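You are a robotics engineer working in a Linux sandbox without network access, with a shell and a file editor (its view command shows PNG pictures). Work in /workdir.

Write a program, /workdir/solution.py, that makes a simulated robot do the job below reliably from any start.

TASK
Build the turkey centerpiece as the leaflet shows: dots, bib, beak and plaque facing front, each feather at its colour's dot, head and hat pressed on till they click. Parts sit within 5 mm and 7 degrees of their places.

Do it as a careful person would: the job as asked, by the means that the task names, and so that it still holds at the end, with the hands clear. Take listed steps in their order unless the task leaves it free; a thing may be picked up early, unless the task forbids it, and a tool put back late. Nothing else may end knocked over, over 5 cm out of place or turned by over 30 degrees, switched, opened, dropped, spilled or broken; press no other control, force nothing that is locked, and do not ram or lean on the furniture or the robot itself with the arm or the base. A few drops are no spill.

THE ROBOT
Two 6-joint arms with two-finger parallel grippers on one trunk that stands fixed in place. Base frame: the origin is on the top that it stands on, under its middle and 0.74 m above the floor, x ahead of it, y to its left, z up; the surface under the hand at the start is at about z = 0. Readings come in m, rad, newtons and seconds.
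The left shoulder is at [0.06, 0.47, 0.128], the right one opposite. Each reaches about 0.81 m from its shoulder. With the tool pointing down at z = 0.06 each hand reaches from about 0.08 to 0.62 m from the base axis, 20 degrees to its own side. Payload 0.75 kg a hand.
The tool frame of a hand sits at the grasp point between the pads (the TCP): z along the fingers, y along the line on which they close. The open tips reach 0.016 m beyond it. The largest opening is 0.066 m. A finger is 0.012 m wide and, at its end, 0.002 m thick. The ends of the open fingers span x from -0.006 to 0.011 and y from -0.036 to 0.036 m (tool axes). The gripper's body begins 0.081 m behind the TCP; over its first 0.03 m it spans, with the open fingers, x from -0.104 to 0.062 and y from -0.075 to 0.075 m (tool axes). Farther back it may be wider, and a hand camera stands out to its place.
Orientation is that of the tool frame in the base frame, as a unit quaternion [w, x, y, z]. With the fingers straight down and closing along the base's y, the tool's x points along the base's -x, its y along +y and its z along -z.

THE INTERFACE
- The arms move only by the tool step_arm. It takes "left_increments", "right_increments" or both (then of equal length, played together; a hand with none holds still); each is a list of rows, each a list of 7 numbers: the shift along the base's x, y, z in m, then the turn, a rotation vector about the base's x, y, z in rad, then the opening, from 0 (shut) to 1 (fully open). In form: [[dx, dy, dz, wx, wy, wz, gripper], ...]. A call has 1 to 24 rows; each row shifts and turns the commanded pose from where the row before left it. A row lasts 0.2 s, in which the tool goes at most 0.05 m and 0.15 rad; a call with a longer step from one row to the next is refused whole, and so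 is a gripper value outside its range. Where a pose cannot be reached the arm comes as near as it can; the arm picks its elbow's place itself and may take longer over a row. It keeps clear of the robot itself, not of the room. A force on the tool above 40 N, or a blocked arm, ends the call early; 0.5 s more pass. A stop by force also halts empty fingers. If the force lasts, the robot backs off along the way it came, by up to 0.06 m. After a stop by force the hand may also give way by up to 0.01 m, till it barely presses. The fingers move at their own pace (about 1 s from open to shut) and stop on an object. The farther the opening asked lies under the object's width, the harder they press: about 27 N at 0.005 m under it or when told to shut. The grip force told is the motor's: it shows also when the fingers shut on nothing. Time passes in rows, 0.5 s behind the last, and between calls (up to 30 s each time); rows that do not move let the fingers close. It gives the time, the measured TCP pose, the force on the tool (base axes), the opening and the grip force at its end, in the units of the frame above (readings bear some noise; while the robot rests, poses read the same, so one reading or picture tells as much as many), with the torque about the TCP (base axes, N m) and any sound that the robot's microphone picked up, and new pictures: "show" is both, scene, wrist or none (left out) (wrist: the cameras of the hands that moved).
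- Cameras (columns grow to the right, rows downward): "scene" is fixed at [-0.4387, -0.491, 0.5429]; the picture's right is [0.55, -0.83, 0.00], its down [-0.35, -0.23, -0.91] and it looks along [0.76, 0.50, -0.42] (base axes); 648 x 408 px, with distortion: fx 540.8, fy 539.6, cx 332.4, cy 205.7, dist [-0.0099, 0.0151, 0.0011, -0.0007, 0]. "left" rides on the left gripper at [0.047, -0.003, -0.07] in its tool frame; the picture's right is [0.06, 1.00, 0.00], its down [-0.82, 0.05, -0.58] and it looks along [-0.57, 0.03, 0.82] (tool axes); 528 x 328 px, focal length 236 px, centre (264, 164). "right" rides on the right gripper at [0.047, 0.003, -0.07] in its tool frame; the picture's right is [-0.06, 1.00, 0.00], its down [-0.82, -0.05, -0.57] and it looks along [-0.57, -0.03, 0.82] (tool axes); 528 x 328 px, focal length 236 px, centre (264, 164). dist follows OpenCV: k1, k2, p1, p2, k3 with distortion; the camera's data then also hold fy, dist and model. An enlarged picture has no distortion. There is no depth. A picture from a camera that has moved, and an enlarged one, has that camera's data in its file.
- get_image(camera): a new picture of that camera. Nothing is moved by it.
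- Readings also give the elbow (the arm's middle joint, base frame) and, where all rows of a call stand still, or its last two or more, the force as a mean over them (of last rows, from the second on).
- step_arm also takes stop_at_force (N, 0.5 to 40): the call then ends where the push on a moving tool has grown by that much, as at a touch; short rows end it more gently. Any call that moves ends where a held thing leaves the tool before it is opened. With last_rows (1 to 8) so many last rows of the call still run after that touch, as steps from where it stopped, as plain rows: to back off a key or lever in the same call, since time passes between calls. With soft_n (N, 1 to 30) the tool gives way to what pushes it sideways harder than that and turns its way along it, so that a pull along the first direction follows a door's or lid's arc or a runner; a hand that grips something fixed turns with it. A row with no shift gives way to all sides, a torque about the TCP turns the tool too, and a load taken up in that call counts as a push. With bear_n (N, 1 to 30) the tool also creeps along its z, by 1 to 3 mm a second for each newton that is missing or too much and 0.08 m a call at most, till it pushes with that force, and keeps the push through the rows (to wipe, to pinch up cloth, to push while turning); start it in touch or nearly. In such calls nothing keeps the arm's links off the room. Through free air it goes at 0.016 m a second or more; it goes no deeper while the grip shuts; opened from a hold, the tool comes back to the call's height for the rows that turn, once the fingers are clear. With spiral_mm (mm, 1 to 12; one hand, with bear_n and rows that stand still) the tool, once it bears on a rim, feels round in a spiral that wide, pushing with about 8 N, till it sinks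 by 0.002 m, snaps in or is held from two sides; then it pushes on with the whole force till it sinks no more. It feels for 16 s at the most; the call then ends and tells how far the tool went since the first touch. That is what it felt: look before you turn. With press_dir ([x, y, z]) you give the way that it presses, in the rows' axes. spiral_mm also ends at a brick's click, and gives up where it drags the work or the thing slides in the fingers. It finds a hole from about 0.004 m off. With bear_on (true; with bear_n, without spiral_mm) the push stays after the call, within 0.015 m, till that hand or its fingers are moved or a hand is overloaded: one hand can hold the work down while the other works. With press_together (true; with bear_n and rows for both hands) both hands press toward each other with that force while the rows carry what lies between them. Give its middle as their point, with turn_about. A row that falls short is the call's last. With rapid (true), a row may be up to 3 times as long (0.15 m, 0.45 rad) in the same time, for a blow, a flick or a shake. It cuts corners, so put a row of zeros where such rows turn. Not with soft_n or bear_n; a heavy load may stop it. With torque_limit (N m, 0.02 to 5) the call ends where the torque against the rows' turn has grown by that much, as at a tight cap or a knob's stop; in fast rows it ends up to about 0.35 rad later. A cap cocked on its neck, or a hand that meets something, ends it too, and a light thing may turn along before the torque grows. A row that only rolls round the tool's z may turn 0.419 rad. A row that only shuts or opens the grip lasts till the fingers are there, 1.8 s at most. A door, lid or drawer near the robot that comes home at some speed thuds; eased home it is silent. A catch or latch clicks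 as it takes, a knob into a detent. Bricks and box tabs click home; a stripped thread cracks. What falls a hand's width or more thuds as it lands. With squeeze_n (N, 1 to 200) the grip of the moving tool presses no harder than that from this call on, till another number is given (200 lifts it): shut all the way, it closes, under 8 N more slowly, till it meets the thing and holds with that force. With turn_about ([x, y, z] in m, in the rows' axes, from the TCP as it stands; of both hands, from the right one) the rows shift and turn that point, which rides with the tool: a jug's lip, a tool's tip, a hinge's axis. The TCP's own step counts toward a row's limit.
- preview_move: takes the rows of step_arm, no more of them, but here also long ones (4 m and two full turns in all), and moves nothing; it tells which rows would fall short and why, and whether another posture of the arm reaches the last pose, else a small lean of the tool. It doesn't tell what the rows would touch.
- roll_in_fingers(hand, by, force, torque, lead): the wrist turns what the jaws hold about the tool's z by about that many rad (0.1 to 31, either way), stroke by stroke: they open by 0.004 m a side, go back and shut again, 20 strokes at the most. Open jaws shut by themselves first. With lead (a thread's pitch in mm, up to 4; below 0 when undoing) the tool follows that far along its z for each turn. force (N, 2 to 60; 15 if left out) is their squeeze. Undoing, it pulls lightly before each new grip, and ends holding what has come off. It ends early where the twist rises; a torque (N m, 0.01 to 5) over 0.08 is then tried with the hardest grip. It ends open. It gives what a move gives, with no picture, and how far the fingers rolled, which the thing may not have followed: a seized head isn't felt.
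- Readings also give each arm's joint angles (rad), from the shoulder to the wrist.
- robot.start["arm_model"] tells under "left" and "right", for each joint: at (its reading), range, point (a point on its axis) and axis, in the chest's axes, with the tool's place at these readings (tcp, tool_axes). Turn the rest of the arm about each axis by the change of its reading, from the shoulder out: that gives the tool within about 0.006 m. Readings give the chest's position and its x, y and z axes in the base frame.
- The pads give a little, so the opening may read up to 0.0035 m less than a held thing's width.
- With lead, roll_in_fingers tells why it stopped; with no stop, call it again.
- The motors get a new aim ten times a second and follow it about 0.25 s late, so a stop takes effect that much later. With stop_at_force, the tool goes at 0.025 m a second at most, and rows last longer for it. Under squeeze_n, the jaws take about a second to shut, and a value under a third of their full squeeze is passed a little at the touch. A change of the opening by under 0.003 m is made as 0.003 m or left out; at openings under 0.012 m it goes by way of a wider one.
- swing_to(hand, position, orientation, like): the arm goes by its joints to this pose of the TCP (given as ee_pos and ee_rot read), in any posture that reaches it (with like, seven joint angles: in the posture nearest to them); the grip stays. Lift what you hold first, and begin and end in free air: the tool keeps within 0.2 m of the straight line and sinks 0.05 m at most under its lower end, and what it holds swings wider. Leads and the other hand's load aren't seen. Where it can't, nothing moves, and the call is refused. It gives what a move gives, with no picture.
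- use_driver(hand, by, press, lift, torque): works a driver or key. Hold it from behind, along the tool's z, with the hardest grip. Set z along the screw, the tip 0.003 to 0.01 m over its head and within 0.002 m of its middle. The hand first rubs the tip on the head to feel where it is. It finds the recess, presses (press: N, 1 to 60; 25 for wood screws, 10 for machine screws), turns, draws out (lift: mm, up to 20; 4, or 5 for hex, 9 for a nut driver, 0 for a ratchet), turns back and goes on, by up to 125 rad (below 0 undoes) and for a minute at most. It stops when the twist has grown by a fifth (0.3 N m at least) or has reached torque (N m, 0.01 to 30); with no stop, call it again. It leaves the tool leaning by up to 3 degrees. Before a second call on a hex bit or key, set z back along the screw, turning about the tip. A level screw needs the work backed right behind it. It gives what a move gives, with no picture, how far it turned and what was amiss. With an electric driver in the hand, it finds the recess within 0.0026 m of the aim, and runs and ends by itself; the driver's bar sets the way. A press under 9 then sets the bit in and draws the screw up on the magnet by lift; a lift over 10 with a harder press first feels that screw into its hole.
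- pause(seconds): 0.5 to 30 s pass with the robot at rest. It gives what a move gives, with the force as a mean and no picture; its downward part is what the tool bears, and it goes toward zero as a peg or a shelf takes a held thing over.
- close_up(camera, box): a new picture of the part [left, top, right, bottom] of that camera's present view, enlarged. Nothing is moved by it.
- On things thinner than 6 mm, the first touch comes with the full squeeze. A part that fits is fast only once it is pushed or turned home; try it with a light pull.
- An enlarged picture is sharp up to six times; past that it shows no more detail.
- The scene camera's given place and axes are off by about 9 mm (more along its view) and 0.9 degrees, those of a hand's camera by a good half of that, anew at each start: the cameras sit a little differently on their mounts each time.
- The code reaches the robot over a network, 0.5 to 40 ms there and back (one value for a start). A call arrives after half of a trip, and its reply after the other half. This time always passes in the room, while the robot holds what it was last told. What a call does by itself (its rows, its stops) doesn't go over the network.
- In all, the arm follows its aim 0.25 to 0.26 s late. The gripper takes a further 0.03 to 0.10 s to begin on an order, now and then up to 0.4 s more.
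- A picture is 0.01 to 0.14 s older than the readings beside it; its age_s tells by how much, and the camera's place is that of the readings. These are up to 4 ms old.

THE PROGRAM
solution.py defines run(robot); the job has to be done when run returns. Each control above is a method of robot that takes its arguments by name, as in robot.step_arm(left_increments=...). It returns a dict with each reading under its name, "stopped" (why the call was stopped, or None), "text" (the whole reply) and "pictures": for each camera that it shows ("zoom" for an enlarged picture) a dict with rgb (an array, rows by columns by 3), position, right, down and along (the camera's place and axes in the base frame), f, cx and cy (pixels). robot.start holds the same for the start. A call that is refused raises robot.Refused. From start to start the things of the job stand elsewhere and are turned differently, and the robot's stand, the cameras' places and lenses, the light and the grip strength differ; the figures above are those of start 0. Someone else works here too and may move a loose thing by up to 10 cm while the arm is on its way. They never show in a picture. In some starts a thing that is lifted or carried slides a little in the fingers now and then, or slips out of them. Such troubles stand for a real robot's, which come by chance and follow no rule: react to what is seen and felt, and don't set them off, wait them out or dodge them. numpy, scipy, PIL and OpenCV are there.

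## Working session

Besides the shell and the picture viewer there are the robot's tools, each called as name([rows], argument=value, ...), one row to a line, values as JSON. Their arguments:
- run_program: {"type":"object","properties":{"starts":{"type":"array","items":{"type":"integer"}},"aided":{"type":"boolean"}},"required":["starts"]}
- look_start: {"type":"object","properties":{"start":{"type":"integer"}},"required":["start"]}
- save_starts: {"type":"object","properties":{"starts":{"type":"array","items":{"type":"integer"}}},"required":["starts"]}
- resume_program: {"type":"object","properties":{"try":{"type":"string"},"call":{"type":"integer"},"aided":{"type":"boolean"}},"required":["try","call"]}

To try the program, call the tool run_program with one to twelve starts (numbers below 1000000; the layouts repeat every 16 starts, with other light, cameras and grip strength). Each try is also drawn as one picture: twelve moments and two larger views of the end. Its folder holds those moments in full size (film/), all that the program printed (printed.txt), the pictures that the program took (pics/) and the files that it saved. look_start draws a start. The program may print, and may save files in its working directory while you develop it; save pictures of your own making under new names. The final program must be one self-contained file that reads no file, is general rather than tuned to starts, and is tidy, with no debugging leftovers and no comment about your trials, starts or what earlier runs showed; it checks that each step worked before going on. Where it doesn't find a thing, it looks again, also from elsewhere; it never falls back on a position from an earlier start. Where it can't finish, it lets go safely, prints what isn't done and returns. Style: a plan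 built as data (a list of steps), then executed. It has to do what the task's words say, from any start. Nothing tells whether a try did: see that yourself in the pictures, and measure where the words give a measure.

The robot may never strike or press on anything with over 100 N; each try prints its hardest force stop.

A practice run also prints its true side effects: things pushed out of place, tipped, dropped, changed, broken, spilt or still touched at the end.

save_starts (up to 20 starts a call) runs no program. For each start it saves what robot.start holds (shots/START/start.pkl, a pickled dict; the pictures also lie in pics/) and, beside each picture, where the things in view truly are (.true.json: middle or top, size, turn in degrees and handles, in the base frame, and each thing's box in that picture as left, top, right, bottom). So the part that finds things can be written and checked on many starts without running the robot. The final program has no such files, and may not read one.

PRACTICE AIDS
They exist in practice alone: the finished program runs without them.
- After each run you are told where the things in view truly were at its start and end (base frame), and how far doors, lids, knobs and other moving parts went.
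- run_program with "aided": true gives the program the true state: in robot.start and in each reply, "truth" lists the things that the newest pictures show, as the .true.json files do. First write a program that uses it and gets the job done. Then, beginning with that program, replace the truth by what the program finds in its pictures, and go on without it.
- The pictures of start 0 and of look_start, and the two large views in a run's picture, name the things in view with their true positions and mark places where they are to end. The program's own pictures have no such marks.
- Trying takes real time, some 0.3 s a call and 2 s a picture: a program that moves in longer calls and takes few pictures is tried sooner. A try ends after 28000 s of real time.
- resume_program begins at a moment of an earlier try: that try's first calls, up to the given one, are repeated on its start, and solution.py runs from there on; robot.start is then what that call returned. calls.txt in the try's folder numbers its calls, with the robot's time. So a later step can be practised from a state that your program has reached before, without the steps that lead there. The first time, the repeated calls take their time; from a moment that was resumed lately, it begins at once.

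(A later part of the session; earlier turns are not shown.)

```bash
cd /workdir && cat src/60_room.py
```

```text
# ---------------------------------------------------------------- what is where, and how to get there

TALLEST_THING, TALLEST_TURKEY, TALLEST_PART = 0.27, 0.21, 0.135
TABLE_COLOUR = np.array([0.47, 0.53, 0.57])


class Thing:
    """Something on the table. It may ride on a base: another thing, or the arm that holds it."""

    def __init__(self, name, shape):
        self.name, self.kind, self.shape = name, name.split()[-1], shape
        self.base = self.local = self.last_seen = self.home = None
        self.clicked = False

    @property
    def known(self):
        return self.local is not None and (not isinstance(self.base, Thing) or self.base.known)

    @property
    def pose(self):
        return self.local if self.base is None else self.base.pose @ self.local

    @property
    def middle(self):
        return carry(self.pose, self.shape.centre)

    def put(self, pose, base=None):
        self.base, self.local = base, pose if base is None else inverse(base.pose) @ pose

    def forget(self):
        self.last_seen = self.pose if self.known else self.last_seen
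        self.base, self.local, self.clicked = None, None, False

    def rides_on(self, other):
        return self is other or isinstance(self.base, Thing) and self.base.rides_on(other)


class Room:
    def __init__(self, robot):
        self.line = Line(robot)
        self.arms = [Arm(self.line, "left"), Arm(self.line, "right")]
        self.arms[0].partner, self.arms[1].partner = self.arms[::-1]
        shapes = {"plinth": plinth_shape(), "leaflet": leaflet_shape(), "holder": holder_shape(),
                  "fan": fan_shape(), "body": body_shape(), "plaque": plaque_shape(), "head": head_shape(),
                  "hat": hat_shape(), **{f"{colour} feather": feather_shape(colour) for colour in COLOURS}}
        self.things = {name: Thing(name, shape) for name, shape in shapes.items()}
        self.random = np.random.default_rng(0)
        self.calibrated, self.work_place, self.setbacks = False, None, 0

    @property
    def floor(self):
        """The height above which nothing unknown can stand."""
        if not (self.things["plinth"].known and self.things["leaflet"].known):
            return TALLEST_THING
        lost = [thing.last_seen for thing in self.things.values() if not thing.known and thing.last_seen is not None]
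        return TALLEST_TURKEY if any(pose[2, 3] > 15 * MM for pose in lost) else TALLEST_PART

    @property
    def free_arms(self):
        return [arm for arm in self.arms if not arm.held]

    def whim(self):
        """A random term for a merit, so that other choices are made once a step has failed."""
        return 0.15 * min(self.setbacks, 2) * self.random.normal()

    def load_of(self, thing):
        """The thing and all that rides on it."""
        return [other for other in self.things.values() if other.rides_on(thing)]

    def standing(self, without=()):
        """The robot's fixed parts and the known things, as (shape, pose)."""
        fixed = [(POLE, np.eye(4))] + [(ARM_BASE, shift(*arm.shoulder[:2, 3])) for arm in self.arms]
        return fixed + [(thing.shape, thing.pose) for thing in self.things.values()
                        if thing.known and thing not in without]

    def scenery(self, without=()):
        return self.standing(without) + self.arms[0].parts() + self.arms[1].parts()

    def obstacles(self, arm, without=()):
        return Obstacles(self.standing([arm.held, *without]) + arm.partner.parts())

    def posture_test(self, arm, goal, floor):
        """A test for postures on the arm's way to the goal: whether they leave room, and keep above the floor.
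        Near both ends it asks for less."""
        obstacles, ends = self.obstacles(arm), np.array([arm.joints, goal])
        end_margins = np.array([arm.margins(joints, obstacles, arm.opening) for joints in ends])
        least_leeway = min(0.02, *map(leeway, ends)) - 0.02

        def clear(joints):
            wanted = (end_margins + np.outer(travel(ends, joints), [0.15, 0.3])).min(0)
            wanted = np.minimum(wanted, [ROOMY, floor]) - [1.5 * MM, 10 * MM]
            return leeway(joints) > least_leeway and np.all(arm.margins(joints, obstacles, arm.opening) > wanted)

        return clear

    def route(self, arm, goal):
        """Postures to pass through on a clear way to the goal, or None. It keeps high where it can."""
        if arm.margins(goal, self.obstacles(arm), arm.opening)[0] <= 0:
            return None
        clear = self.posture_test(arm, goal, self.floor)

        def free(joints, other):
            return all(map(clear, self.random.permutation(sweep(joints, other, 10 * MM))))

        trees, stop = ([[arm.joints]], [[goal]]), arm.joints
        for count in range(3000):
            mine, theirs = trees[count % 2], trees[1 - count % 2]
            way = mine[int(len(mine) * self.random.random() ** 0.5)]
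            if count:
                stride = self.random.normal(size=6) * [0.4, 0.4, 0.5, 0.4, 0.5, 0.3] - [0, 0.5, 0, 0, 0, 0]
                stop = way[-1] + stride * self.random.uniform(0.2, 1) ** 2
                if leeway(stop) < 0.02 or not free(way[-1], stop):
                    continue
                mine.append(way + [stop])
            nearest = min(theirs, key=lambda other: travel(other[-1], stop))
            if free(stop, nearest[-1]):
                return shortened((mine[-1] + nearest[::-1])[::-1 if count % 2 else 1], free)
        return None

    def go(self, arm, goal):
        """Takes the arm to a posture through free air; the other arm makes way if it has to."""
        stops = self.route(arm, goal)
        if stops is None:
            self.drive(arm.partner, self.route(arm.partner, arm.partner.rest) or [arm.partner.joints])
            stops = self.route(arm, goal)
        if stops is None:
            raise Setback(f"there is no clear way for the {arm.side} arm")
        self.drive(arm, stops)

    def drive(self, arm, stops):
        legs = [[*sweep(a, b, 28 * MM), b] for a, b in zip(stops, stops[1:])]
        if travel(stops[0], stops[-1]) > 3 * MM:
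            arm.follow(np.vstack(legs)[:-1])

    def peer(self, arm, goal):
        """Takes an empty hand to a posture to look from, and spreads its fingers out of the view."""
        self.go(arm, goal)
        arm.open_to(WIDE_OPEN)

    def rise(self, arm):
        """Lifts the hand above everything on the table by the shoulder alone."""
        joints = arm.joints
        while arm.tool_at(joints)[2, 3] < TALLEST_THING + 0.05 and joints[1] > JOINT_LIMITS[0, 1]:
            joints = joints - [0, 0.02, 0, 0, 0, 0]
        with suppress(Setback):
            self.drive(arm, [arm.joints, joints])
        arm.take_command()

    def park(self, arm):
        if travel(arm.joints, arm.rest) > 15 * MM:
            self.go(arm, arm.rest)

    def viewpoints(self, arm, target, distances, elevations):
        """Postures in which the arm's camera looks at the target from these distances and elevations."""
        found, to_tool = [], inverse(arm.mount)
        for distance, elevation, azimuth in itertools.product(distances, elevations, range(0, 360, 20)):
            away = bearing(azimuth * DEG, elevation * DEG)
            camera = pointing(-away, EZ, target + distance * away)
            found += [arm.joints_for(camera @ turn(EZ, roll * DEG) @ to_tool, 0.08) for roll in range(0, 360, 45)]
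        return [joints for joints in found if joints is not None]

    def clear_postures(self, arm, postures, also=(), floor=None):
        """Those of the postures that leave room to all that stands, one by one."""
        obstacles = Obstacles(self.standing() + list(also))
        return (joints for joints in postures if arm.is_clear(joints, obstacles, floor or self.floor))

    def bare_view(self, arm, joints=None):
        """The arm's whole view with no picture in it, for working out what it would show."""
        parts = arm.parts() if joints is None else arm.parts(joints, WIDE_OPEN)
        return View(self.line.start["pictures"][arm.side], parts[0][1] @ arm.mount, arms=parts + arm.partner.parts())

    def look(self, arm, points=None, margin=8):
        """A new picture from the arm's camera, enlarged about the points if they are given."""
        whole = self.bare_view(arm)
        if points is None:
            picture = self.line.call("get_image", camera=arm.side)["pictures"][arm.side]
        else:
            pixels = np.clip(whole.project(points)[0], 0, whole.size)
            size = np.clip((np.ptp(pixels, axis=0) + 2 * margin) / whole.size, 1 / 5, 1).max() * whole.size
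            corner = np.clip((pixels.max(0) + pixels.min(0) - size) / 2, 0, whole.size - size)
            region = [int(edge) for edge in (*corner, *(corner + size))]
            picture = self.line.call("close_up", camera=arm.side, box=region)["pictures"]["zoom"]
        if arm.gains is None:
            arm.gains = self.white_balance(View(picture, whole.camera))
        return View(picture, whole.camera, arm.gains, whole.arms)

    def white_balance(self, view):
        """The gains that give the table top, the bluest thing below the camera, its own colour."""
        pixels = pixel_grid(view, 4).reshape(-1, 2)
        bare = np.isinf(trace(view, pixels, self.scenery())[0]) & on_table(view.table_points(pixels, 0))
        colours = view.colours(pixels[bare][None], 1.5)[0]
        blueness = colours[:, 2] / (colours[:, 0] + 0.05)
        low, high = np.percentile(blueness, [60, 90])
        return TABLE_COLOUR / np.median(colours[(blueness >= low) & (blueness <= high)], axis=0)

    def sight(self, view, thing, cov, pose=None):
        """Fits a thing to a view. The head's outline doesn't show how it is turned, so its beak is sought first."""
        pose, others = thing.pose if pose is None else pose, self.scenery([thing])
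        found = fit(view, thing.shape, pose, cov, others)
        if thing.kind != "head":
            return found
        turned, sure = face_front(view, thing.shape, found.pose, others, 90)
        if sure:
            faced = fit(view, thing.shape, pose @ inverse(found.pose) @ turned,
                        cov + spread(0, [0, 0, 4 * DEG], pose[:3, :3]), others)
            if faced.support > found.support + (0.04 if apart(turned, found.pose)[1] > 35 * DEG else -0.04):
                return faced
        return replace(found, noise=found.noise + spread(0, [0, 0, 30 * DEG], pose[:3, :3]))


def shortened(stops, free):
    """The way without those stops that can be passed by."""
    kept, at = [stops[0]], 0
    while at < len(stops) - 1:
        at = next((far for far in range(len(stops) - 1, at + 1, -1) if free(stops[at], stops[far])), at + 1)
        kept.append(stops[at])
    return kept


def on_table(points):
    """Whether points lie over the part of the table that the arms work on."""
    return (points[..., 0] > -0.02) & (points[..., 0] < 0.73) & (abs(points[..., 1]) < 0.58)
```

```bash
cd /workdir && cat src/50_arm.py
```

```text
# ---------------------------------------------------------------- one arm

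UPPER_LENGTH, FORE_LENGTH, HAND_LENGTH = 0.30585, 0.3, 0.1997
WIDE_OPEN = 66 * MM
ROOMY = 18 * MM
JOINT_LIMITS = np.array([[-2.2, -1.2, 0.0, -2.9, 0.25, -2.95], [2.2, 1.36, 2.6, 2.9, 2.13, 2.95]])
# How far a joint trails its command: by friction, by more friction under load, and by the load itself.
JOINT_SLACK, LOAD_SLACK, LOAD_DROOP = 0.001 * np.array([[3.6, 2.4, 6, 1.6, 1.6, 3.6], [0, 11.6, 3.3, 14, 0, 0],
                                                        [0, 23, 21, 100, 60, 0]])
JOINT_GIVE = 1 / np.array([100, 230, 230, 50, 90, 10])
JOINT_REACH = np.array([0.5, 0.55, 0.45, 0.2, 0.25, 0.12])
# How far off the readings may be: joint zeros, the arm's base, the camera on its mount.
FLAW_SIZES = np.r_[np.array([0.7, 0.7, 0.7, 2, 2, 2]) * DEG, [3 * MM] * 3, [0.4 * DEG] * 3,
                   [5 * MM] * 3, [0.5 * DEG] * 3]


class Setback(Exception):
    """Something did not go as planned; the step that was under way may be tried afresh."""


class Line:
    """Passes calls on to the robot, and counts the clicks that its microphone picks up."""

    def __init__(self, robot):
        self.robot, self.start, self.clicks = robot, robot.start, 0

    def call(self, control, **arguments):
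        try:
            reply = getattr(self.robot, control)(**arguments)
        except self.robot.Refused as refusal:
            raise Setback(f"{control} was refused: {refusal}") from refusal
        self.clicks += any(sound in str(reply.get("heard")) for sound in ("snap", "click"))
        return reply


def link_poses(joints):
    """Poses of upper arm, forearm and tool, seen from the shoulder."""
    upper = turn(EZ, joints[0]) @ turn(EY, joints[1])
    fore = upper @ shift(z=UPPER_LENGTH) @ turn(EY, joints[2]) @ turn(EZ, joints[3])
    tool = fore @ shift(z=FORE_LENGTH) @ turn(EY, joints[4]) @ turn(EZ, joints[5]) @ shift(z=HAND_LENGTH)
    return upper, fore, tool


def vertical_levers(joints):
    """Each joint's levers for upright forces: at the fingertips, and summed over the links that it bears."""
    upper, fore, tool = link_poses(joints)
    hinges = np.array([0 * EZ] * 2 + [fore[:3, 3]] * 2 + [carry(fore, FORE_LENGTH * EZ)] * 2)
    axes = np.array([EZ, upper[:3, 1], upper[:3, 1], fore[:3, 2], fore[:3, 1], tool[:3, 2]])
    places = carry(tool, [3 * MM, 0, 12 * MM]), carry(tool, [-0.01, 0, -0.12]), carry(fore, 0.15 * EZ), carry(upper, 0.2 * EZ)
    tip, hand, forearm, upper_arm = ((np.cross(place - hinges, EZ) * axes).sum(1) for place in places)
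    return tip, hand + forearm * [0, 1, 1, 0, 0, 0] + upper_arm * [0, 1, 0, 0, 0, 0]


def joint_angles(tool):
    """The elbow-up joint angles for a tool pose seen from the shoulder; a straight elbow if it is too far."""
    wrist = tool[:3, 3] - HAND_LENGTH * tool[:3, 2]
    bend = (wrist @ wrist - UPPER_LENGTH ** 2 - FORE_LENGTH ** 2) / (2 * UPPER_LENGTH * FORE_LENGTH)
    waist, elbow = np.arctan2(wrist[1], wrist[0]), np.arccos(np.clip(bend, -1, 1))
    shoulder = (np.arctan2(np.hypot(*wrist[:2]), wrist[2])
                - np.arctan2(FORE_LENGTH * np.sin(elbow), UPPER_LENGTH + FORE_LENGTH * np.cos(elbow)))
    rest = (turn(EZ, waist) @ turn(EY, shoulder + elbow)).T @ tool
    return np.array([waist, shoulder, elbow, np.arctan2(rest[1, 2], rest[0, 2]),
                     np.arccos(np.clip(rest[2, 2], -1, 1)), np.arctan2(rest[2, 1], -rest[2, 0])])


def leeway(joints):
    """How far the joints are from their limits, the elbow from stretching,
    the hand from folding onto the forearm, and the wrist from coming over the shoulder."""
    stretching = max(joints[2] - 0.4, 0.2 * (joints[2] - 0.4))
    folding = 2.1 - 0.35 * (abs(joints[5]) - 1.5) - joints[4]
    overhead = np.sin(joints[1]) + np.sin(joints[1] + joints[2]) - 0.25
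    return min((joints - JOINT_LIMITS[0]).min(), (JOINT_LIMITS[1] - joints).min(), stretching, folding, overhead)


def travel(joints, other):
    """A rough measure, in metres, of how far the arm moves between two postures."""
    return np.linalg.norm((other - joints) * JOINT_REACH, axis=-1)


def sweep(joints, other, spacing):
    return np.linspace(joints, other, int(travel(joints, other) / spacing) + 2)[1:]


class Arm:
    def __init__(self, line, side):
        self.line, self.side, self.partner = line, side, None
        start = line.start
        self.shoulder = shift(*np.add(start["chest position"], start["arm_model"][side]["point"][1]))
        self.read(start)
        picture = start["pictures"][side]
        axes = Rotation.from_matrix(np.c_[picture["right"], picture["down"], picture["along"]]).as_matrix()
        self.given_mount = inverse(self.shoulder @ link_poses(self.joints)[2]) @ frame(axes, picture["position"])
        self.set_flaws(np.zeros(len(FLAW_SIZES)))
        self.aim, self.sag = self.joints, np.zeros(6)
        self.grip = min(self.opening / WIDE_OPEN, 1.0)
        self.rest = np.array([0.25 * np.sign(self.shoulder[1, 3]), -0.2, 1.45, 0, 1.5, 0])
        self.gains = None
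        self.held = self.hold = None

    def set_flaws(self, flaws):
        self.flaws, self.zeros = flaws, flaws[:6]
        self.base, self.mount = nudge(self.shoulder, flaws[6:12]), nudge(self.given_mount, flaws[12:])

    def read(self, reply):
        w, x, y, z = reply[f"{self.side}_ee_rot"]
        tool = frame(Rotation.from_quat([x, y, z, w]).as_matrix(), reply[f"{self.side}_ee_pos"])
        self.joints = joint_angles(inverse(self.shoulder) @ tool)
        self.opening = reply[f"{self.side}_opening"]

    def take_command(self):
        """Gives the robot a known pose to count the later steps from; the hand must be in free air."""
        self.aim = self.joints + LOAD_DROOP * vertical_levers(self.joints)[1]
        tool = self.shoulder @ link_poses(self.aim)[2]
        orientation = np.roll(Rotation.from_matrix(tool[:3, :3]).as_quat(), 1).tolist()
        self.read(self.line.call("swing_to", hand=self.side, position=tool[:3, 3].tolist(), orientation=orientation))
        self.sag = np.zeros(6)

    def tool_at(self, joints):
        return self.base @ link_poses(joints + self.zeros)[2]

    @property
    def pose(self):
        return self.tool_at(self.joints)

    @property
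    def grips(self):
        """Whether the fingers stand as far apart as the hold needs."""
        return max(self.hold.width - 5 * MM, 0.4 * self.hold.width) < self.opening < self.hold.width + 3 * MM

    def joints_for(self, pose, spare=0.0):
        """The readings at which the tool truly has this pose, or None if it is out of reach."""
        joints = joint_angles(inverse(self.base) @ pose) - self.zeros
        return joints if leeway(joints) > spare else None

    def reach(self, pose):
        joints = self.joints_for(pose, -0.04)
        if joints is None:
            raise Setback(f"the {self.side} arm cannot reach that far")
        return joints

    def parts(self, joints=None, opening=None):
        """The arm's hand, forearm and upper arm as (shape, pose)."""
        upper, fore, tool = self.base @ link_poses((self.joints if joints is None else joints) + self.zeros)
        hand = hand_shape(round(self.opening if opening is None else opening, 4))
        return [(hand, tool), (FOREARM, fore), (UPPER_ARM, upper)]

    def margins(self, joints, obstacles, opening):
        """How near the arm and what it holds come to the obstacles in a posture, and how low they reach."""
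        upper, fore, tool = self.base @ link_poses(joints + self.zeros)
        hand = [PALM_POINTS, *finger_points(FINGER_POINTS, opening)]
        if self.held:
            hand.append(carry(self.held.local, self.held.shape.skin))
        points = np.r_[carry(tool, np.vstack(hand)), carry(fore, FOREARM.skin)]
        return obstacles.gap(np.r_[points, carry(upper, UPPER_ARM.skin)]), points[:, 2].min()

    def is_clear(self, joints, obstacles, floor):
        gap, lowest = self.margins(joints, obstacles, WIDE_OPEN)
        return gap > ROOMY and lowest > floor

    def send(self, aims):
        """Commands a list of postures as rows of tool steps."""
        rows = []
        for aim in aims:
            step = offset(link_poses(self.aim)[2], link_poses(aim)[2])
            count = int(max(np.linalg.norm(step[:3]) / 0.048, np.linalg.norm(step[3:]) / 0.145)) + 1
            rows += [[*map(float, step / count), float(self.grip)]] * count
            self.aim = aim
        for first in range(0, len(rows), 24):
            reply = self.line.call("step_arm", **{f"{self.side}_increments": rows[first:first + 24]})
            self.read(reply)
            self.partner.read(reply)
            if reply["stopped"] or "out of reach" in reply["text"]:
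                self.aim, self.sag = self.joints, np.zeros(6)
                raise Setback(f"the {self.side} arm was stopped: {reply['stopped'] or 'out of reach'}")

    def follow(self, path, touching=False, push=0.0):
        """Moves through postures, ready to press straight down with push newtons on what it meets.
        Each joint is led by its slack, which is given back at the end."""
        stops = np.array([self.joints, *path, path[-1], path[-1]])
        steps = np.diff(stops[:-2], axis=0)
        ways = np.sign([steps[0], *steps, steps[-1], 0 * steps[-1]]) * (abs(steps).sum(0) > 0.0007)
        tips, loads = np.swapaxes([vertical_levers(joints) for joints in stops], 0, 1)
        lead = ways * (JOINT_SLACK + LOAD_SLACK * abs(loads)) + LOAD_DROOP * loads - JOINT_GIVE * tips * push
        self.send(stops + lead + self.sag)
        if not touching:
            if travel(self.joints, path[-1]) > 35 * MM:
                raise Setback(f"the {self.side} arm did not get to where it was sent")
            self.sag = self.sag + (path[-1] - self.joints) / 2

    def glide(self, pose, spacing=8 * MM, **options):
        """Moves the tool straight to a pose."""
        self.follow(np.array([self.reach(stop) for stop in between(self.pose, pose, spacing)]), **options)

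    def settle(self, pose, within=1 * MM, tries=5):
        for _ in range(tries):
            distance, angle = apart(self.pose, pose)
            if max(distance, 0.1 * angle) < within:
                break
            self.glide(pose)

    def open_to(self, opening):
        if self.grip != min(opening / WIDE_OPEN, 1.0):
            self.grip = min(opening / WIDE_OPEN, 1.0)
            self.send([self.aim] * 3)
```

```bash
cd /workdir && cat src/70_grips.py src/74_aligning.py src/80_plan.py
```

```text
# ---------------------------------------------------------------- where to hold a part

ALL_ROUND = range(0, 360, 15)
FACES = (90, 270)
HEAD_FLATS = (15, 165, 195, 345)  # the head has twelve sides, and rolls in a grip on its corners
FINGER_ROOM = 8 * MM


@dataclass
class Grip:
    """The tool's pose in a part's frame, the part's width there, and how much this hold is to be shunned."""
    pose: np.ndarray
    width: float
    fault: float

    @property
    def gape(self):
        return min(self.width + 2 * FINGER_ROOM, WIDE_OPEN)


def pinches(point, width, azimuths, lean, overlap, fault=0.0):
    """Grips that close level on a point, the fingers leaning by up to so many degrees
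    and their tips reaching overlap beyond it. Lengths are in millimetres."""
    grips = []
    for azimuth, angle in itertools.product(azimuths, range(-lean, lean + 1, 10)):
        across = bearing(azimuth * DEG, 0)
        along = carry(turn(across, angle * DEG), -EZ)
        pose = pointing(along, across, np.array(point) * MM) @ shift(-3 * MM, 0, (overlap - 16) * MM)
        grips.append(Grip(pose, width * MM, fault + (angle / 90) ** 2))
    return grips


GRIPS = {
    "plinth": pinches((0, 29.2, 28), 33.5, FACES, 20, 4) + pinches((0, -35, 28), 37, FACES, 20, 4, 0.3),
    "fan": pinches((0, 0, 62), 18.6, FACES, 40, 12),
    "feather": pinches((0, 0, 88), 7.1, FACES, 50, 12),
    "body": pinches((0, 0, 79), 19.2, ALL_ROUND, 50, 4),
    "head": pinches((0, 0, 16), 37, HEAD_FLATS, 50, 8),
    "hat": pinches((0, 0, 15), 25.3, ALL_ROUND, 50, 6),
    "plaque": [grip for x in (-45, -30, 0, 30, 45) for grip in pinches((x, 0, 27), 12, FACES, 50, 6, abs(x) / 150)],
}


def stand_off(tool):
    """Where the tool waits before it goes in, and after it has let go."""
    return shift(z=15 * MM) @ tool @ shift(z=-47 * MM)


def way_in(tool):
    return [stand_off(tool), tool @ shift(z=-22 * MM), tool]


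def lift_height(thing):
    return (45 if thing.kind == "feather" else 30) * MM


def best_of(room, thing, options):
    """The best option that the arm can reach with room to spare, or None.
    An option is (arm, grip, the tool poses that it takes, ...)."""
    obstacles, ranked, best = Obstacles(room.standing([thing])), [], (-np.inf, None)
    for option in options:
        arm, grip, tools = option[:3]
        postures = list(itertools.takewhile(lambda joints: joints is not None, (arm.joints_for(t, 0.03) for t in tools)))
        if len(postures) == len(tools):
            ranked.append((4 * min(0.25, *map(leeway, postures)) - grip.fault + room.whim(), postures, option))
    for merit, postures, option in sorted(ranked, key=lambda entry: -entry[0]):
        if merit + 1 <= best[0]:
            break
        gap = 12 * MM
        for joints in postures:
            if gap > 2.5 * MM:
                gap = min(gap, option[0].margins(joints, obstacles, option[1].gape)[0])
        if gap > 2.5 * MM and merit + gap / (12 * MM) > best[0]:
            best = merit + gap / (12 * MM), option
    return best[1]


def hold_in_place(room, thing, grips):
    """The arm and the grip with which best to take hold of a thing that is to stay where it is."""
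    option = best_of(room, thing, [(arm, grip, way_in(thing.pose @ grip.pose)) for arm in room.arms for grip in grips])
    if option is None:
        raise Setback(f"no hand can get at the {thing.name}")
    return option[:2]


def ways_to_carry(room, thing, start, goals, depth):
    """Options for taking a thing at one pose and setting it down at any of the goals, so deep."""
    for arm, grip in itertools.product(room.arms, GRIPS[thing.kind]):
        taking = [start @ shift(z=lift_height(thing)) @ grip.pose, *way_in(start @ grip.pose)]
        if all(arm.joints_for(tool, 0.03) is not None for tool in taking):
            for goal in goals:
                above = goal @ shift(z=depth + 20 * MM) @ grip.pose
                yield arm, grip, [above, *way_in(goal @ grip.pose), *taking], goal


# ---------------------------------------------------------------- lining a held part up with its place

def watch_posts(room, arm, base, hover, tools):
    """Two postures from which the other arm sees the held part at hover and its base from different sides,
    the clearer view last. They leave room for the working arm at the given tool poses."""
    watcher, thing, spot = arm.partner, arm.held, hover[:3, 3]
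    working = [arm.parts(arm.reach(tool)) + [(thing.shape, tool @ thing.local)] for tool in tools]
    hiders = arm.parts(arm.reach(hover @ inverse(thing.local))) + room.standing([thing, base])
    marks = carry(hover, thing.shape.skin), carry(base.pose, base.shape.skin)
    marks = np.vstack([room.random.choice(points[cdist(points, [spot])[:, 0] < 70 * MM], 60) for points in marks])
    postures = room.viewpoints(watcher, spot, (0.22, 0.29), (22, 34, 46, 58))
    rated = []
    for joints in room.clear_postures(watcher, postures, itertools.chain(*working), 0.1):
        view = room.bare_view(watcher, joints)
        away = view.camera[:3, 3] - spot
        shown = in_sight(view, marks, hiders + view.arms[:1]).reshape(2, -1).mean(1).prod()
        slant = 1 - abs(unit(away)[2] - 0.55) - 0.4 * (unit(away) @ hover[:3, 0]) ** 4
        ease = 1 + 0.3 * min(leeway(joints), 0.3) - 0.1 * travel(watcher.joints, joints) + room.whim()
        rated.append((joints, unit(away), shown ** 1.4 * slant * ease / np.sqrt(np.linalg.norm(away))))
    if not rated:
        raise Setback(f"the {watcher.side} arm finds no place to watch from")
    postures, ways, merits = map(np.array, zip(*rated))
    pairs = np.outer(merits, merits) * (0.1 + np.sqrt(np.maximum(1 - (ways @ ways.T) ** 2, 0)))
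    chosen = sorted(np.unravel_index(pairs.argmax(), pairs.shape), key=lambda index: merits[index])
    return postures[chosen]


class Gauge:
    """Narrows down a part's pose, at first known to within cov, by pictures that show it along with its base."""

    def __init__(self, room, part, base, cov):
        self.room, self.part, self.base, self.cov = room, part, base, cov
        self.looks = self.glimpses = 0

    @property
    def seen(self):
        return self.looks > 0 or self.glimpses > 1

    @property
    def doubt(self):
        """The standard deviation of the part's place, in the level direction that is least well known."""
        return np.sqrt(np.linalg.eigvalsh(self.cov[:2, :2]).max()) if self.looks else np.inf

    def look(self, arm):
        """Takes one picture into account, and counts it if it shows both."""
        room, part, base = self.room, self.part, self.base
        near = carry(base.pose, base.shape.skin)
        near = near[cdist(near, [part.pose[:3, 3]])[:, 0] < part.shape.radius + 45 * MM]
        view = room.look(arm, np.r_[carry(part.pose, part.shape.points), near])
        doubt = shaky(view, base.pose, 1.5 * MM, 0.4 * DEG) + spread(1 * MM, 0.5 * DEG)
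        anchor = room.sight(view, base, doubt)
        if anchor.support < 0.4:
            anchor = Fit(base.pose, 2 * doubt, doubt)
        seen_base, to_part = anchor.pose @ inverse(base.pose), lever(part.pose[:3, 3] - base.pose[:3, 3])
        depth = np.r_[part.pose[:3, 3] - view.camera[:3, 3], 0, 0, 0] * 0.012
        noise = to_part @ anchor.cov @ to_part.T + np.outer(depth, depth) + spread(0.25 * MM, 0.3 * DEG)
        found = room.sight(view, part, 1.5 * (self.cov + noise) + spread(0.8 * MM, 0.6 * DEG), seen_base @ part.pose)
        if found.support < 0.7:
            wide = self.cov + spread(4 * MM, 5 * DEG)
            farther = room.sight(view, part, wide + noise, seen_base @ part.pose)
            if farther.support > max(found.support + 0.12, 0.65):
                found, self.cov = farther, wide
        if found.support > 0.45:
            gain = self.cov @ np.linalg.inv(self.cov + noise + found.noise)
            part.put(nudge(part.pose, gain @ offset(part.pose, inverse(seen_base) @ found.pose)), part.base)
            self.cov = self.cov - gain @ self.cov
            self.looks += anchor.support > 0 and found.support > 0.6
            self.glimpses += anchor.support > 0


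# ---------------------------------------------------------------- the plan, and carrying it out

TRIES_PER_STEP = 6


@dataclass
class Step:
    job: str
    action: object
    seat: Seat = None

    def do(self, room):
        self.action(room, self.seat) if self.seat else self.action(room)


def mend(room, steps):
    """Finds what has been lost, and does afresh those of the steps whose part is no longer in its place."""
    for step in steps:
        if step.seat:
            find_missing(room)
        if step.seat and not step.seat.holds(room):
            empty_hands(room)
            step.do(room)


def inspect(room):
    """Looks the turkey over, part by part."""
    plinth = room.things["plinth"]
    arm = go_and_see(room, plinth, plinth.pose, [], (35, 45), frontal=True)
    confirm_plinth(room, arm)
    for seat in SEATS:
        examine(room, seat, arm)
    amiss = [seat.part for seat in SEATS if not seat.holds(room)]
    if amiss:
        raise Setback("out of place: " + ", ".join(amiss))


def clear_hands(room):
    """Puts down whatever is still held, and takes the hands away from the work."""
    empty_hands(room)
    for arm in room.arms:
        room.park(arm)


PLAN = [
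    Step("learn how the arms and cameras err", calibrate),
    Step("find the kit", find_missing),
    Step("turn the plinth to where both hands reach it", place_plinth),
    Step("stand the fan in the plinth", mount, FAN),
    *[Step(f"put the {seat.part} in at its dot", mount, seat) for seat in FEATHERS],
    Step("stand the body in the plinth", mount, BODY),
    Step("set the head on", mount, HEAD),
    Step("press the head home", press_head, HEAD),
    Step("set the hat on", mount, HAT),
    Step("press the hat home", press_hat, HAT),
    Step("stand the plaque in the plinth", mount, PLAQUE),
    Step("look the turkey over", inspect),
    Step("take the hands away", clear_hands),
]


def free_hands(room):
    """After a setback: notes what has slipped away, and gets the hands out of the work, the empty ones first."""
    for arm in sorted(room.arms, key=lambda arm: arm.held is not None):
        if arm.held and not arm.grips:
            arm.held.forget()
            arm.held = None
        with suppress(Setback):
            if arm.margins(arm.joints, room.obstacles(arm), arm.opening)[0] < 8 * MM:
                lift(arm) if arm.held else draw_back(arm)
        with suppress(Setback):
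            arm.take_command()
            if not arm.held and room.calibrated:
                room.park(arm)


def carry_out(room, step, done=()):
    """Does one step, afresh after each setback, once all that was done before holds; tells whether it got done."""
    for room.setbacks in range(TRIES_PER_STEP):
        try:
            mend(room, done)
            step.do(room)
            return True
        except Setback as setback:
            print(f"Setback at '{step.job}': {setback}.")
            free_hands(room)
    return False


def run(robot):
    room = Room(robot)
    undone = list(itertools.dropwhile(lambda step: carry_out(room, step, PLAN[:PLAN.index(step)]), PLAN[:-1]))
    if not carry_out(room, PLAN[-1]):
        undone.append(PLAN[-1])
    print("Not done: " + "; ".join(step.job for step in undone) if undone else "The turkey is built.")
```

```bash
cd /workdir && cat src/76_seating.py src/77_pressing.py
```

```text
# ---------------------------------------------------------------- putting a held part into its seat

@dataclass
class Seat:
    """A part's pose on its base, how deep it goes in, and in how many turns it looks the same.
    foot gives the half sizes of a sharp-edged foot; a part without one has a lead-in of its own."""
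    part: str
    base: str
    pose: np.ndarray
    depth: float
    turns: int = 1
    foot: tuple = ()
    clicks: bool = False

    def goals(self, room):
        return [room.things[self.base].pose @ self.pose @ turn(EZ, 2 * np.pi * k / self.turns) for k in range(self.turns)]

    def nearest_goal(self, room):
        return min(self.goals(room), key=lambda goal: apart(goal, room.things[self.part].pose)[1])

    def miss(self, room):
        """The step from the seat to the part, in the seat's axes."""
        return offset(np.eye(4), inverse(self.nearest_goal(room)) @ room.things[self.part].pose)

    def holds(self, room):
        """Whether the part is all the way in the seat, and straight."""
        miss = self.miss(room)
        angles = miss[3:5] if self.turns > 2 else miss[3:]
        return np.linalg.norm(miss[:2]) < 4.5 * MM and miss[2] < 3.5 * MM and np.linalg.norm(angles) < 6.5 * DEG

    def is_entered(self, room):
        """Whether the part is at least part of the way in."""
        miss = self.miss(room)
        return (room.things[self.part].base is room.things[self.base] and np.linalg.norm(miss[:2]) < 4.5 * MM
                and miss[2] < self.depth + 2 * MM and np.linalg.norm(miss[3:5]) < 15 * DEG)

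    def bears(self, room):
        """Whether the part is in the seat, or, if it has yet to click, rests on its peg."""
        return self.is_entered(room) and (self.clicks or self.holds(room))


FAN = Seat("fan", "plinth", shift(0, 56 * MM, 21 * MM), 11 * MM, foot=(66, 9.3))
FEATHERS = [Seat(f"{colour} feather", "fan", fan_spoke(colour) @ shift(z=43 * MM), 23 * MM, turns=2)
            for colour in ("yellow", "green", "orange", "red", "purple", "teal", "pink")]
BODY = Seat("body", "plinth", shift(0, -2 * MM, 21 * MM), 11 * MM, foot=(20, 14))
HEAD = Seat("head", "body", shift(z=84 * MM), 7 * MM, clicks=True)
HAT = Seat("hat", "head", shift(z=35.7 * MM), 7 * MM, turns=24, clicks=True)
PLAQUE = Seat("plaque", "plinth", shift(0, -60 * MM, 21 * MM), 11 * MM, foot=(60, 6))
SEATS = [FAN, *FEATHERS, BODY, HEAD, HAT, PLAQUE]


def entry(seat, signs):
    """A part's poses, seen from its seat: those that lead up to the rim, and those within it.
    A sharp foot dips one corner in, slantwise, finds the two walls there, and then comes upright."""
    if not seat.foot:
        inside = seat.depth - (3 if seat.clicks else 7) * MM
        return [shift(z=seat.depth + height * MM) for height in (12, 8, 4)], [shift(z=inside)]
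    foot = np.array(seat.foot) * MM
    lean, press = np.minimum(np.arcsin(2 * MM / foot + 0.028), 15 * DEG), 1.2 * MM + foot / 60
    tilted = turn(EY, signs[0] * lean[0]) @ turn(EX, -signs[1] * lean[1]) @ shift(*(-foot * signs))
    poses = [shift(*(signs * (foot + np.minimum(-foot * np.sin(lean) - height, press))), seat.depth + height) @ tilted
             for height in np.array([11, 7, 3, -5.5]) * MM]
    return poses[:3], [poses[3], shift(*(signs * press), seat.depth - 5.5 * MM), shift(*(signs * press), 1 * MM)]


def track_plinth(room, arm, doubt=4 * MM):
    """Follows the plinth, which slides a little when a part is pushed into it. Tells whether it was seen."""
    plinth = room.things["plinth"]
    view = room.look(arm, carry(plinth.pose, plinth.shape.points), 15 + doubt / MM)
    cov = shaky(view, plinth.pose, 1 * MM, 0.3 * DEG) + spread([doubt, doubt, 0], [0, 0, doubt / 0.11])
    found = room.sight(view, plinth, cov)
    if found.support > 0.45:
        plinth.put(level(nudge(plinth.pose, cov @ np.linalg.solve(cov + found.noise, offset(plinth.pose, found.pose)))))
    return found.support > 0.45


def confirm_plinth(room, arm):
    """Follows the plinth over a longer way, and gives it up for lost if it isn't seen."""
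    if not track_plinth(room, arm, 10 * MM):
        room.things["plinth"].forget()
        raise Setback("the plinth is not where it was")


class Seating:
    """One arm fits the part that it holds into a slot while the other watches."""

    def __init__(self, room, arm, seat, goal):
        self.room, self.arm, self.watcher, self.seat = room, arm, arm.partner, seat
        self.part, self.base = room.things[seat.part], room.things[seat.base]
        self.local = inverse(self.base.pose) @ goal
        self.hover = self.above = self.within = self.posts = None

    @property
    def goal(self):
        return self.base.pose @ self.local

    @property
    def miss(self):
        """Where the part is, seen from its seat."""
        return (inverse(self.goal) @ self.part.pose)[:3, 3]

    def tool_for(self, pose):
        return self.goal @ pose @ inverse(self.part.local)

    def draw_near(self):
        """Chooses the way into the seat and the places to watch from, and brings the part over the seat."""
        room, arm, seat = self.room, self.arm, self.seat
        corners = itertools.product((-1, 1), repeat=2) if seat.foot else [(1, 1)]
        ways = [entry(seat, np.array(signs)) for signs in corners]
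        options = [(arm, arm.hold, [self.tool_for(pose) for pose in above + within], above, within)
                   for above, within in ways]
        tools, self.above, self.within = (best_of(room, self.part, options) or options[0])[2:]
        self.hover = self.above.pop(0)
        self.posts = watch_posts(room, arm, self.base, self.goal @ self.hover,
                                 [tools[0], tools[3], *way_in(self.tool_for(np.eye(4)))])
        bring(room, arm, self.tool_for(shift(z=8 * MM) @ self.hover))
        arm.glide(self.tool_for(self.hover))

    def line_up(self, slide, twist, pivot):
        """Measures the part against its base from two sides and from the hand that holds it, given how far
        it may have slid, twisted and pivoted between the pads. Tells whether it was seen well enough."""
        to_part = lever(self.part.pose[:3, 3] - self.arm.pose[:3, 3])
        cov = spread(slide, twist) + to_part @ spread(0, [0, pivot, 0], self.arm.pose[:3, :3]) @ to_part.T
        gauge = Gauge(self.room, self.part, self.base, cov)
        for post in sorted(self.posts, key=lambda joints: travel(joints, self.watcher.joints)):
            self.room.peer(self.watcher, post)
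            gauge.look(self.watcher)
        gauge.look(self.arm)
        return gauge.doubt < 1.5 * MM

    def insert(self):
        """Leads the part past the rim and pushes it down; tells whether it got there."""
        for pose in self.above:
            self.arm.glide(self.tool_for(pose))
        for pose in self.within:
            self.arm.glide(self.tool_for(pose), 2.5 * MM, touching=True)
        if self.miss[2] < self.seat.depth - 3 * MM:
            self.push_home()
        return self.miss[2] < self.seat.depth / 2 and np.linalg.norm(self.miss[:2]) < 10 * MM

    def push_home(self):
        """Pushes the part down its slot, and rocks it all round if it sticks."""
        for beyond in (2, 5, 8):
            aside, height = np.clip(self.miss[:2], -2 * MM, 2 * MM), self.miss[2]
            self.arm.glide(self.tool_for(shift(*aside, -beyond * MM)), 2.5 * MM, touching=True)
            if self.miss[2] < 1.5 * MM or height - 0.7 * MM < self.miss[2] < 3 * MM:
                return
        if self.miss[2] > 3 * MM:
            rocking = [shift(z=-5 * MM) @ turn(bearing(way, 0), min(way, 3) * DEG) for way in np.arange(0, 13, 0.5)]
            self.arm.follow([self.arm.reach(self.tool_for(pose)) for pose in rocking], touching=True)
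            self.arm.glide(self.tool_for(shift(z=-2 * MM)), 2.5 * MM, touching=True)

    def back_off(self):
        way_out = self.goal[:3, 2] * (self.hover[2, 3] - self.miss[2])
        self.arm.glide(shift(*way_out) @ self.arm.pose, 4 * MM, touching=True)
        self.arm.glide(self.tool_for(self.hover))
        track_plinth(self.room, self.watcher)

    def fit_part(self):
        self.draw_near()
        for failures in range(3):
            if not self.arm.grips:
                raise Setback(f"the {self.part.name} has slipped out of the fingers")
            if self.line_up(3 * MM, (5 if self.seat.clicks else 2) * DEG, (4 if failures else 2) * DEG):
                if self.insert():
                    return
                self.back_off()
            else:
                confirm_plinth(self.room, self.watcher)
        for seat in SEATS:
            if seat.part == self.base.name:
                examine(self.room, seat, self.watcher)
        raise Setback(f"the {self.part.name} does not go into its place")


def bear_down(room, arm, tool):
    """Pushes down at a tool pose, ever harder, till something clicks or gives way; tells whether it clicked."""
    clicks = room.line.clicks
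    for push in range(4, 37, 4):
        arm.follow([arm.reach(tool)], touching=True, push=push)
        miss = offset(tool, arm.pose)
        if room.line.clicks > clicks or np.linalg.norm(miss[:2]) > 6 * MM or miss[2] < -5 * MM:
            break
    arm.follow([arm.joints], touching=True)
    return room.line.clicks > clicks


class PegSeating(Seating):
    """The same for a part that goes on a peg."""

    def sight_base(self, pose):
        view = self.room.look(self.watcher, carry(pose, self.base.shape.points), 20)
        cov = shaky(view, pose, 0.5 * MM, 0.2 * DEG) + spread([1 * MM, 1 * MM, 4 * MM], 1 * DEG)
        return self.room.sight(view, self.base, cov, pose)

    def base_follows(self):
        """Gives the part a tug too short to pull its base out of the plinth, and tells whether that rises too."""
        self.room.peer(self.watcher, self.posts[-1])
        before = self.sight_base(self.base.pose)
        self.arm.glide(shift(z=6 * MM) @ self.arm.pose, 2.5 * MM, touching=True)
        after = self.sight_base(before.pose)
        sight_line = unit(self.base.middle - (self.watcher.pose @ self.watcher.mount)[:3, 3])
        upward = EZ - sight_line[2] * sight_line
        rise = (carry(after.pose, self.base.shape.centre) - carry(before.pose, self.base.shape.centre)) @ upward
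        return rise / upward[2] > 1.5 * MM and after.support > max(0.5, before.support - 0.1)

    def engage(self):
        """Sets the part on with a light push; tells whether the peg has entered its hole."""
        arm, depth, clicks = self.arm, self.seat.depth, self.room.line.clicks
        arm.glide(self.tool_for(shift(z=depth + 6 * MM)))
        arm.settle(self.tool_for(shift(z=depth + 2.5 * MM)), tries=6)
        inside = self.tool_for(self.within[0])
        for push in (1, 3, 6):
            arm.glide(inside, 2.5 * MM, touching=True, push=push)
        arm.follow([arm.joints], touching=True, push=1)
        if self.room.line.clicks > clicks or self.miss[2] < depth - 3.5 * MM:
            return True
        self.line_up(1.5 * MM, 2 * DEG, 2 * DEG)
        if self.miss[2] + 0.4 * np.linalg.norm(self.miss[:2]) < depth + 0.3 * MM:
            return True
        return self.base_follows()

    def insert(self):
        clicks = self.room.line.clicks
        engaged = self.engage()
        if engaged and self.room.line.clicks == clicks:
            self.arm.glide(self.tool_for(self.within[0]), 2.5 * MM, touching=True, push=2)
            bear_down(self.room, self.arm, self.tool_for(np.eye(4)))
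        self.part.clicked = self.room.line.clicks > clicks
        return engaged


def examine(room, seat, arm=None, enough=None):
    """Measures a part that stands free against its base, from ever new sides, till it is seen to be right.
    The first look is from where the given arm is."""
    part, base = room.things[seat.part], room.things[seat.base]
    gauge, tried = Gauge(room, part, base, spread(2.5 * MM, np.array([3, 3, 10 if seat.clicks else 3]) * DEG)), []
    for _ in range(5):
        gauge.look(arm or go_and_see(room, part, part.pose, tried, (30, 42, 55), bool(part.shape.tells)))
        arm, sure = None, gauge.seen and (seat.turns > 2 or gauge.cov[5, 5] < (2.5 * DEG) ** 2)
        if gauge.looks > 2 or sure and (enough or seat.holds)(room):
            break
    if not gauge.seen:
        part.forget()
        raise Setback(f"the {part.name} is gone from its place")


def mount(room, seat):
    """Carries a part to its seat, fits it, lets go, and makes sure that it sits there."""
    part, base = room.things[seat.part], room.things[seat.base]
    place_plinth(room)
    if part.clicked or seat.bears(room):
        return
    if seat.is_entered(room) and room.setbacks % 2:
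        arm, grip = hold_in_place(room, part, GRIPS[part.kind])
        take(room, arm, part, grip)
        seating = Seating(room, arm, seat, seat.nearest_goal(room))
        seating.push_home()
    else:
        arm, goal = pick_up(room, part, seat.goals(room), seat.depth)
        seating = (PegSeating if seat.clicks else Seating)(room, arm, seat, goal)
        seating.fit_part()
    height = np.clip(seating.miss[2], 0, 6 * MM) if seat.clicks and not part.clicked else 0
    let_go(arm, base)
    part.put(seating.goal @ shift(z=height), base)
    track_plinth(room, arm.partner)
    examine(room, seat, arm.partner, seat.bears)
    if not seat.bears(room):
        raise Setback(f"the {part.name} does not sit right")
    if not seat.clicks:
        part.put(seat.nearest_goal(room), base)


# ---------------------------------------------------------------- pressing a part on till it clicks

def upright_grips(height, width, overlap):
    """Holds on a part's axis with which to press from straight above."""
    return [replace(grip, fault=30 * grip.fault) for grip in pinches((0, 0, height), width, ALL_ROUND, 10, overlap)]


def turn_straight(room, seat, arm, grip, press):
    """Takes hold of a part that is on its peg, sets it straight, and if need be presses it home."""
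    part, height = room.things[seat.part], seat.miss(room)[2]
    take(room, arm, part, grip)
    try:
        miss = seat.miss(room)
        arm.glide(part.pose @ nudge(np.eye(4), np.r_[0, 0, 0, -miss[3:]]) @ grip.pose, touching=True)
        part.clicked = part.clicked or press and bear_down(room, arm, shift(z=-height) @ arm.pose)
    finally:
        let_go(arm, room.things[seat.base])
    part.put(seat.nearest_goal(room) @ shift(z=0 if part.clicked else height), part.base)


def press_head(room, seat):
    """Turns the head by its cheeks till the beak is to the front, and presses it home by its peg."""
    head = room.things[seat.part]

    def straight(_):
        return np.linalg.norm(seat.miss(room)[3:]) < 4 * DEG

    mount(room, seat)
    for rounds in range(5):
        if head.clicked and seat.holds(room) and (straight(room) or rounds > 2):
            return
        twist = abs(seat.miss(room)[5]) > 3 * DEG and (head.clicked or rounds < 2)
        arm, grip = hold_in_place(room, head, GRIPS["head"] if twist else upright_grips(39, 5, 2.3))
        turn_straight(room, seat, arm, grip, press=not twist)
        examine(room, seat, enough=straight)
        head.clicked = head.clicked or not twist and seat.miss(room)[2] < 1.5 * MM
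    raise Setback("the head does not click home with its beak to the front")


def press_hat(room, seat):
    """Presses on the hat's crown with shut fingers."""
    hat, crown = room.things[seat.part], room.things[seat.part].shape.points[:, 2].max()
    mount(room, seat)
    if not (hat.clicked and seat.holds(room)):
        arm, grip = hold_in_place(room, hat, upright_grips(crown / MM, -16, -1))
        approach(room, arm, hat, grip.pose, 0)
        arm.settle(shift(z=3 * MM) @ hat.pose @ grip.pose)
        hat.clicked = bear_down(room, arm, shift(z=-2 * MM) @ hat.pose @ grip.pose) or hat.clicked
        draw_back(arm)
        examine(room, seat)
        hat.clicked = hat.clicked or room.setbacks > 0 and seat.miss(room)[2] < 0.7 * MM
    if not (hat.clicked and seat.holds(room)):
        raise Setback("the hat does not click home")
```

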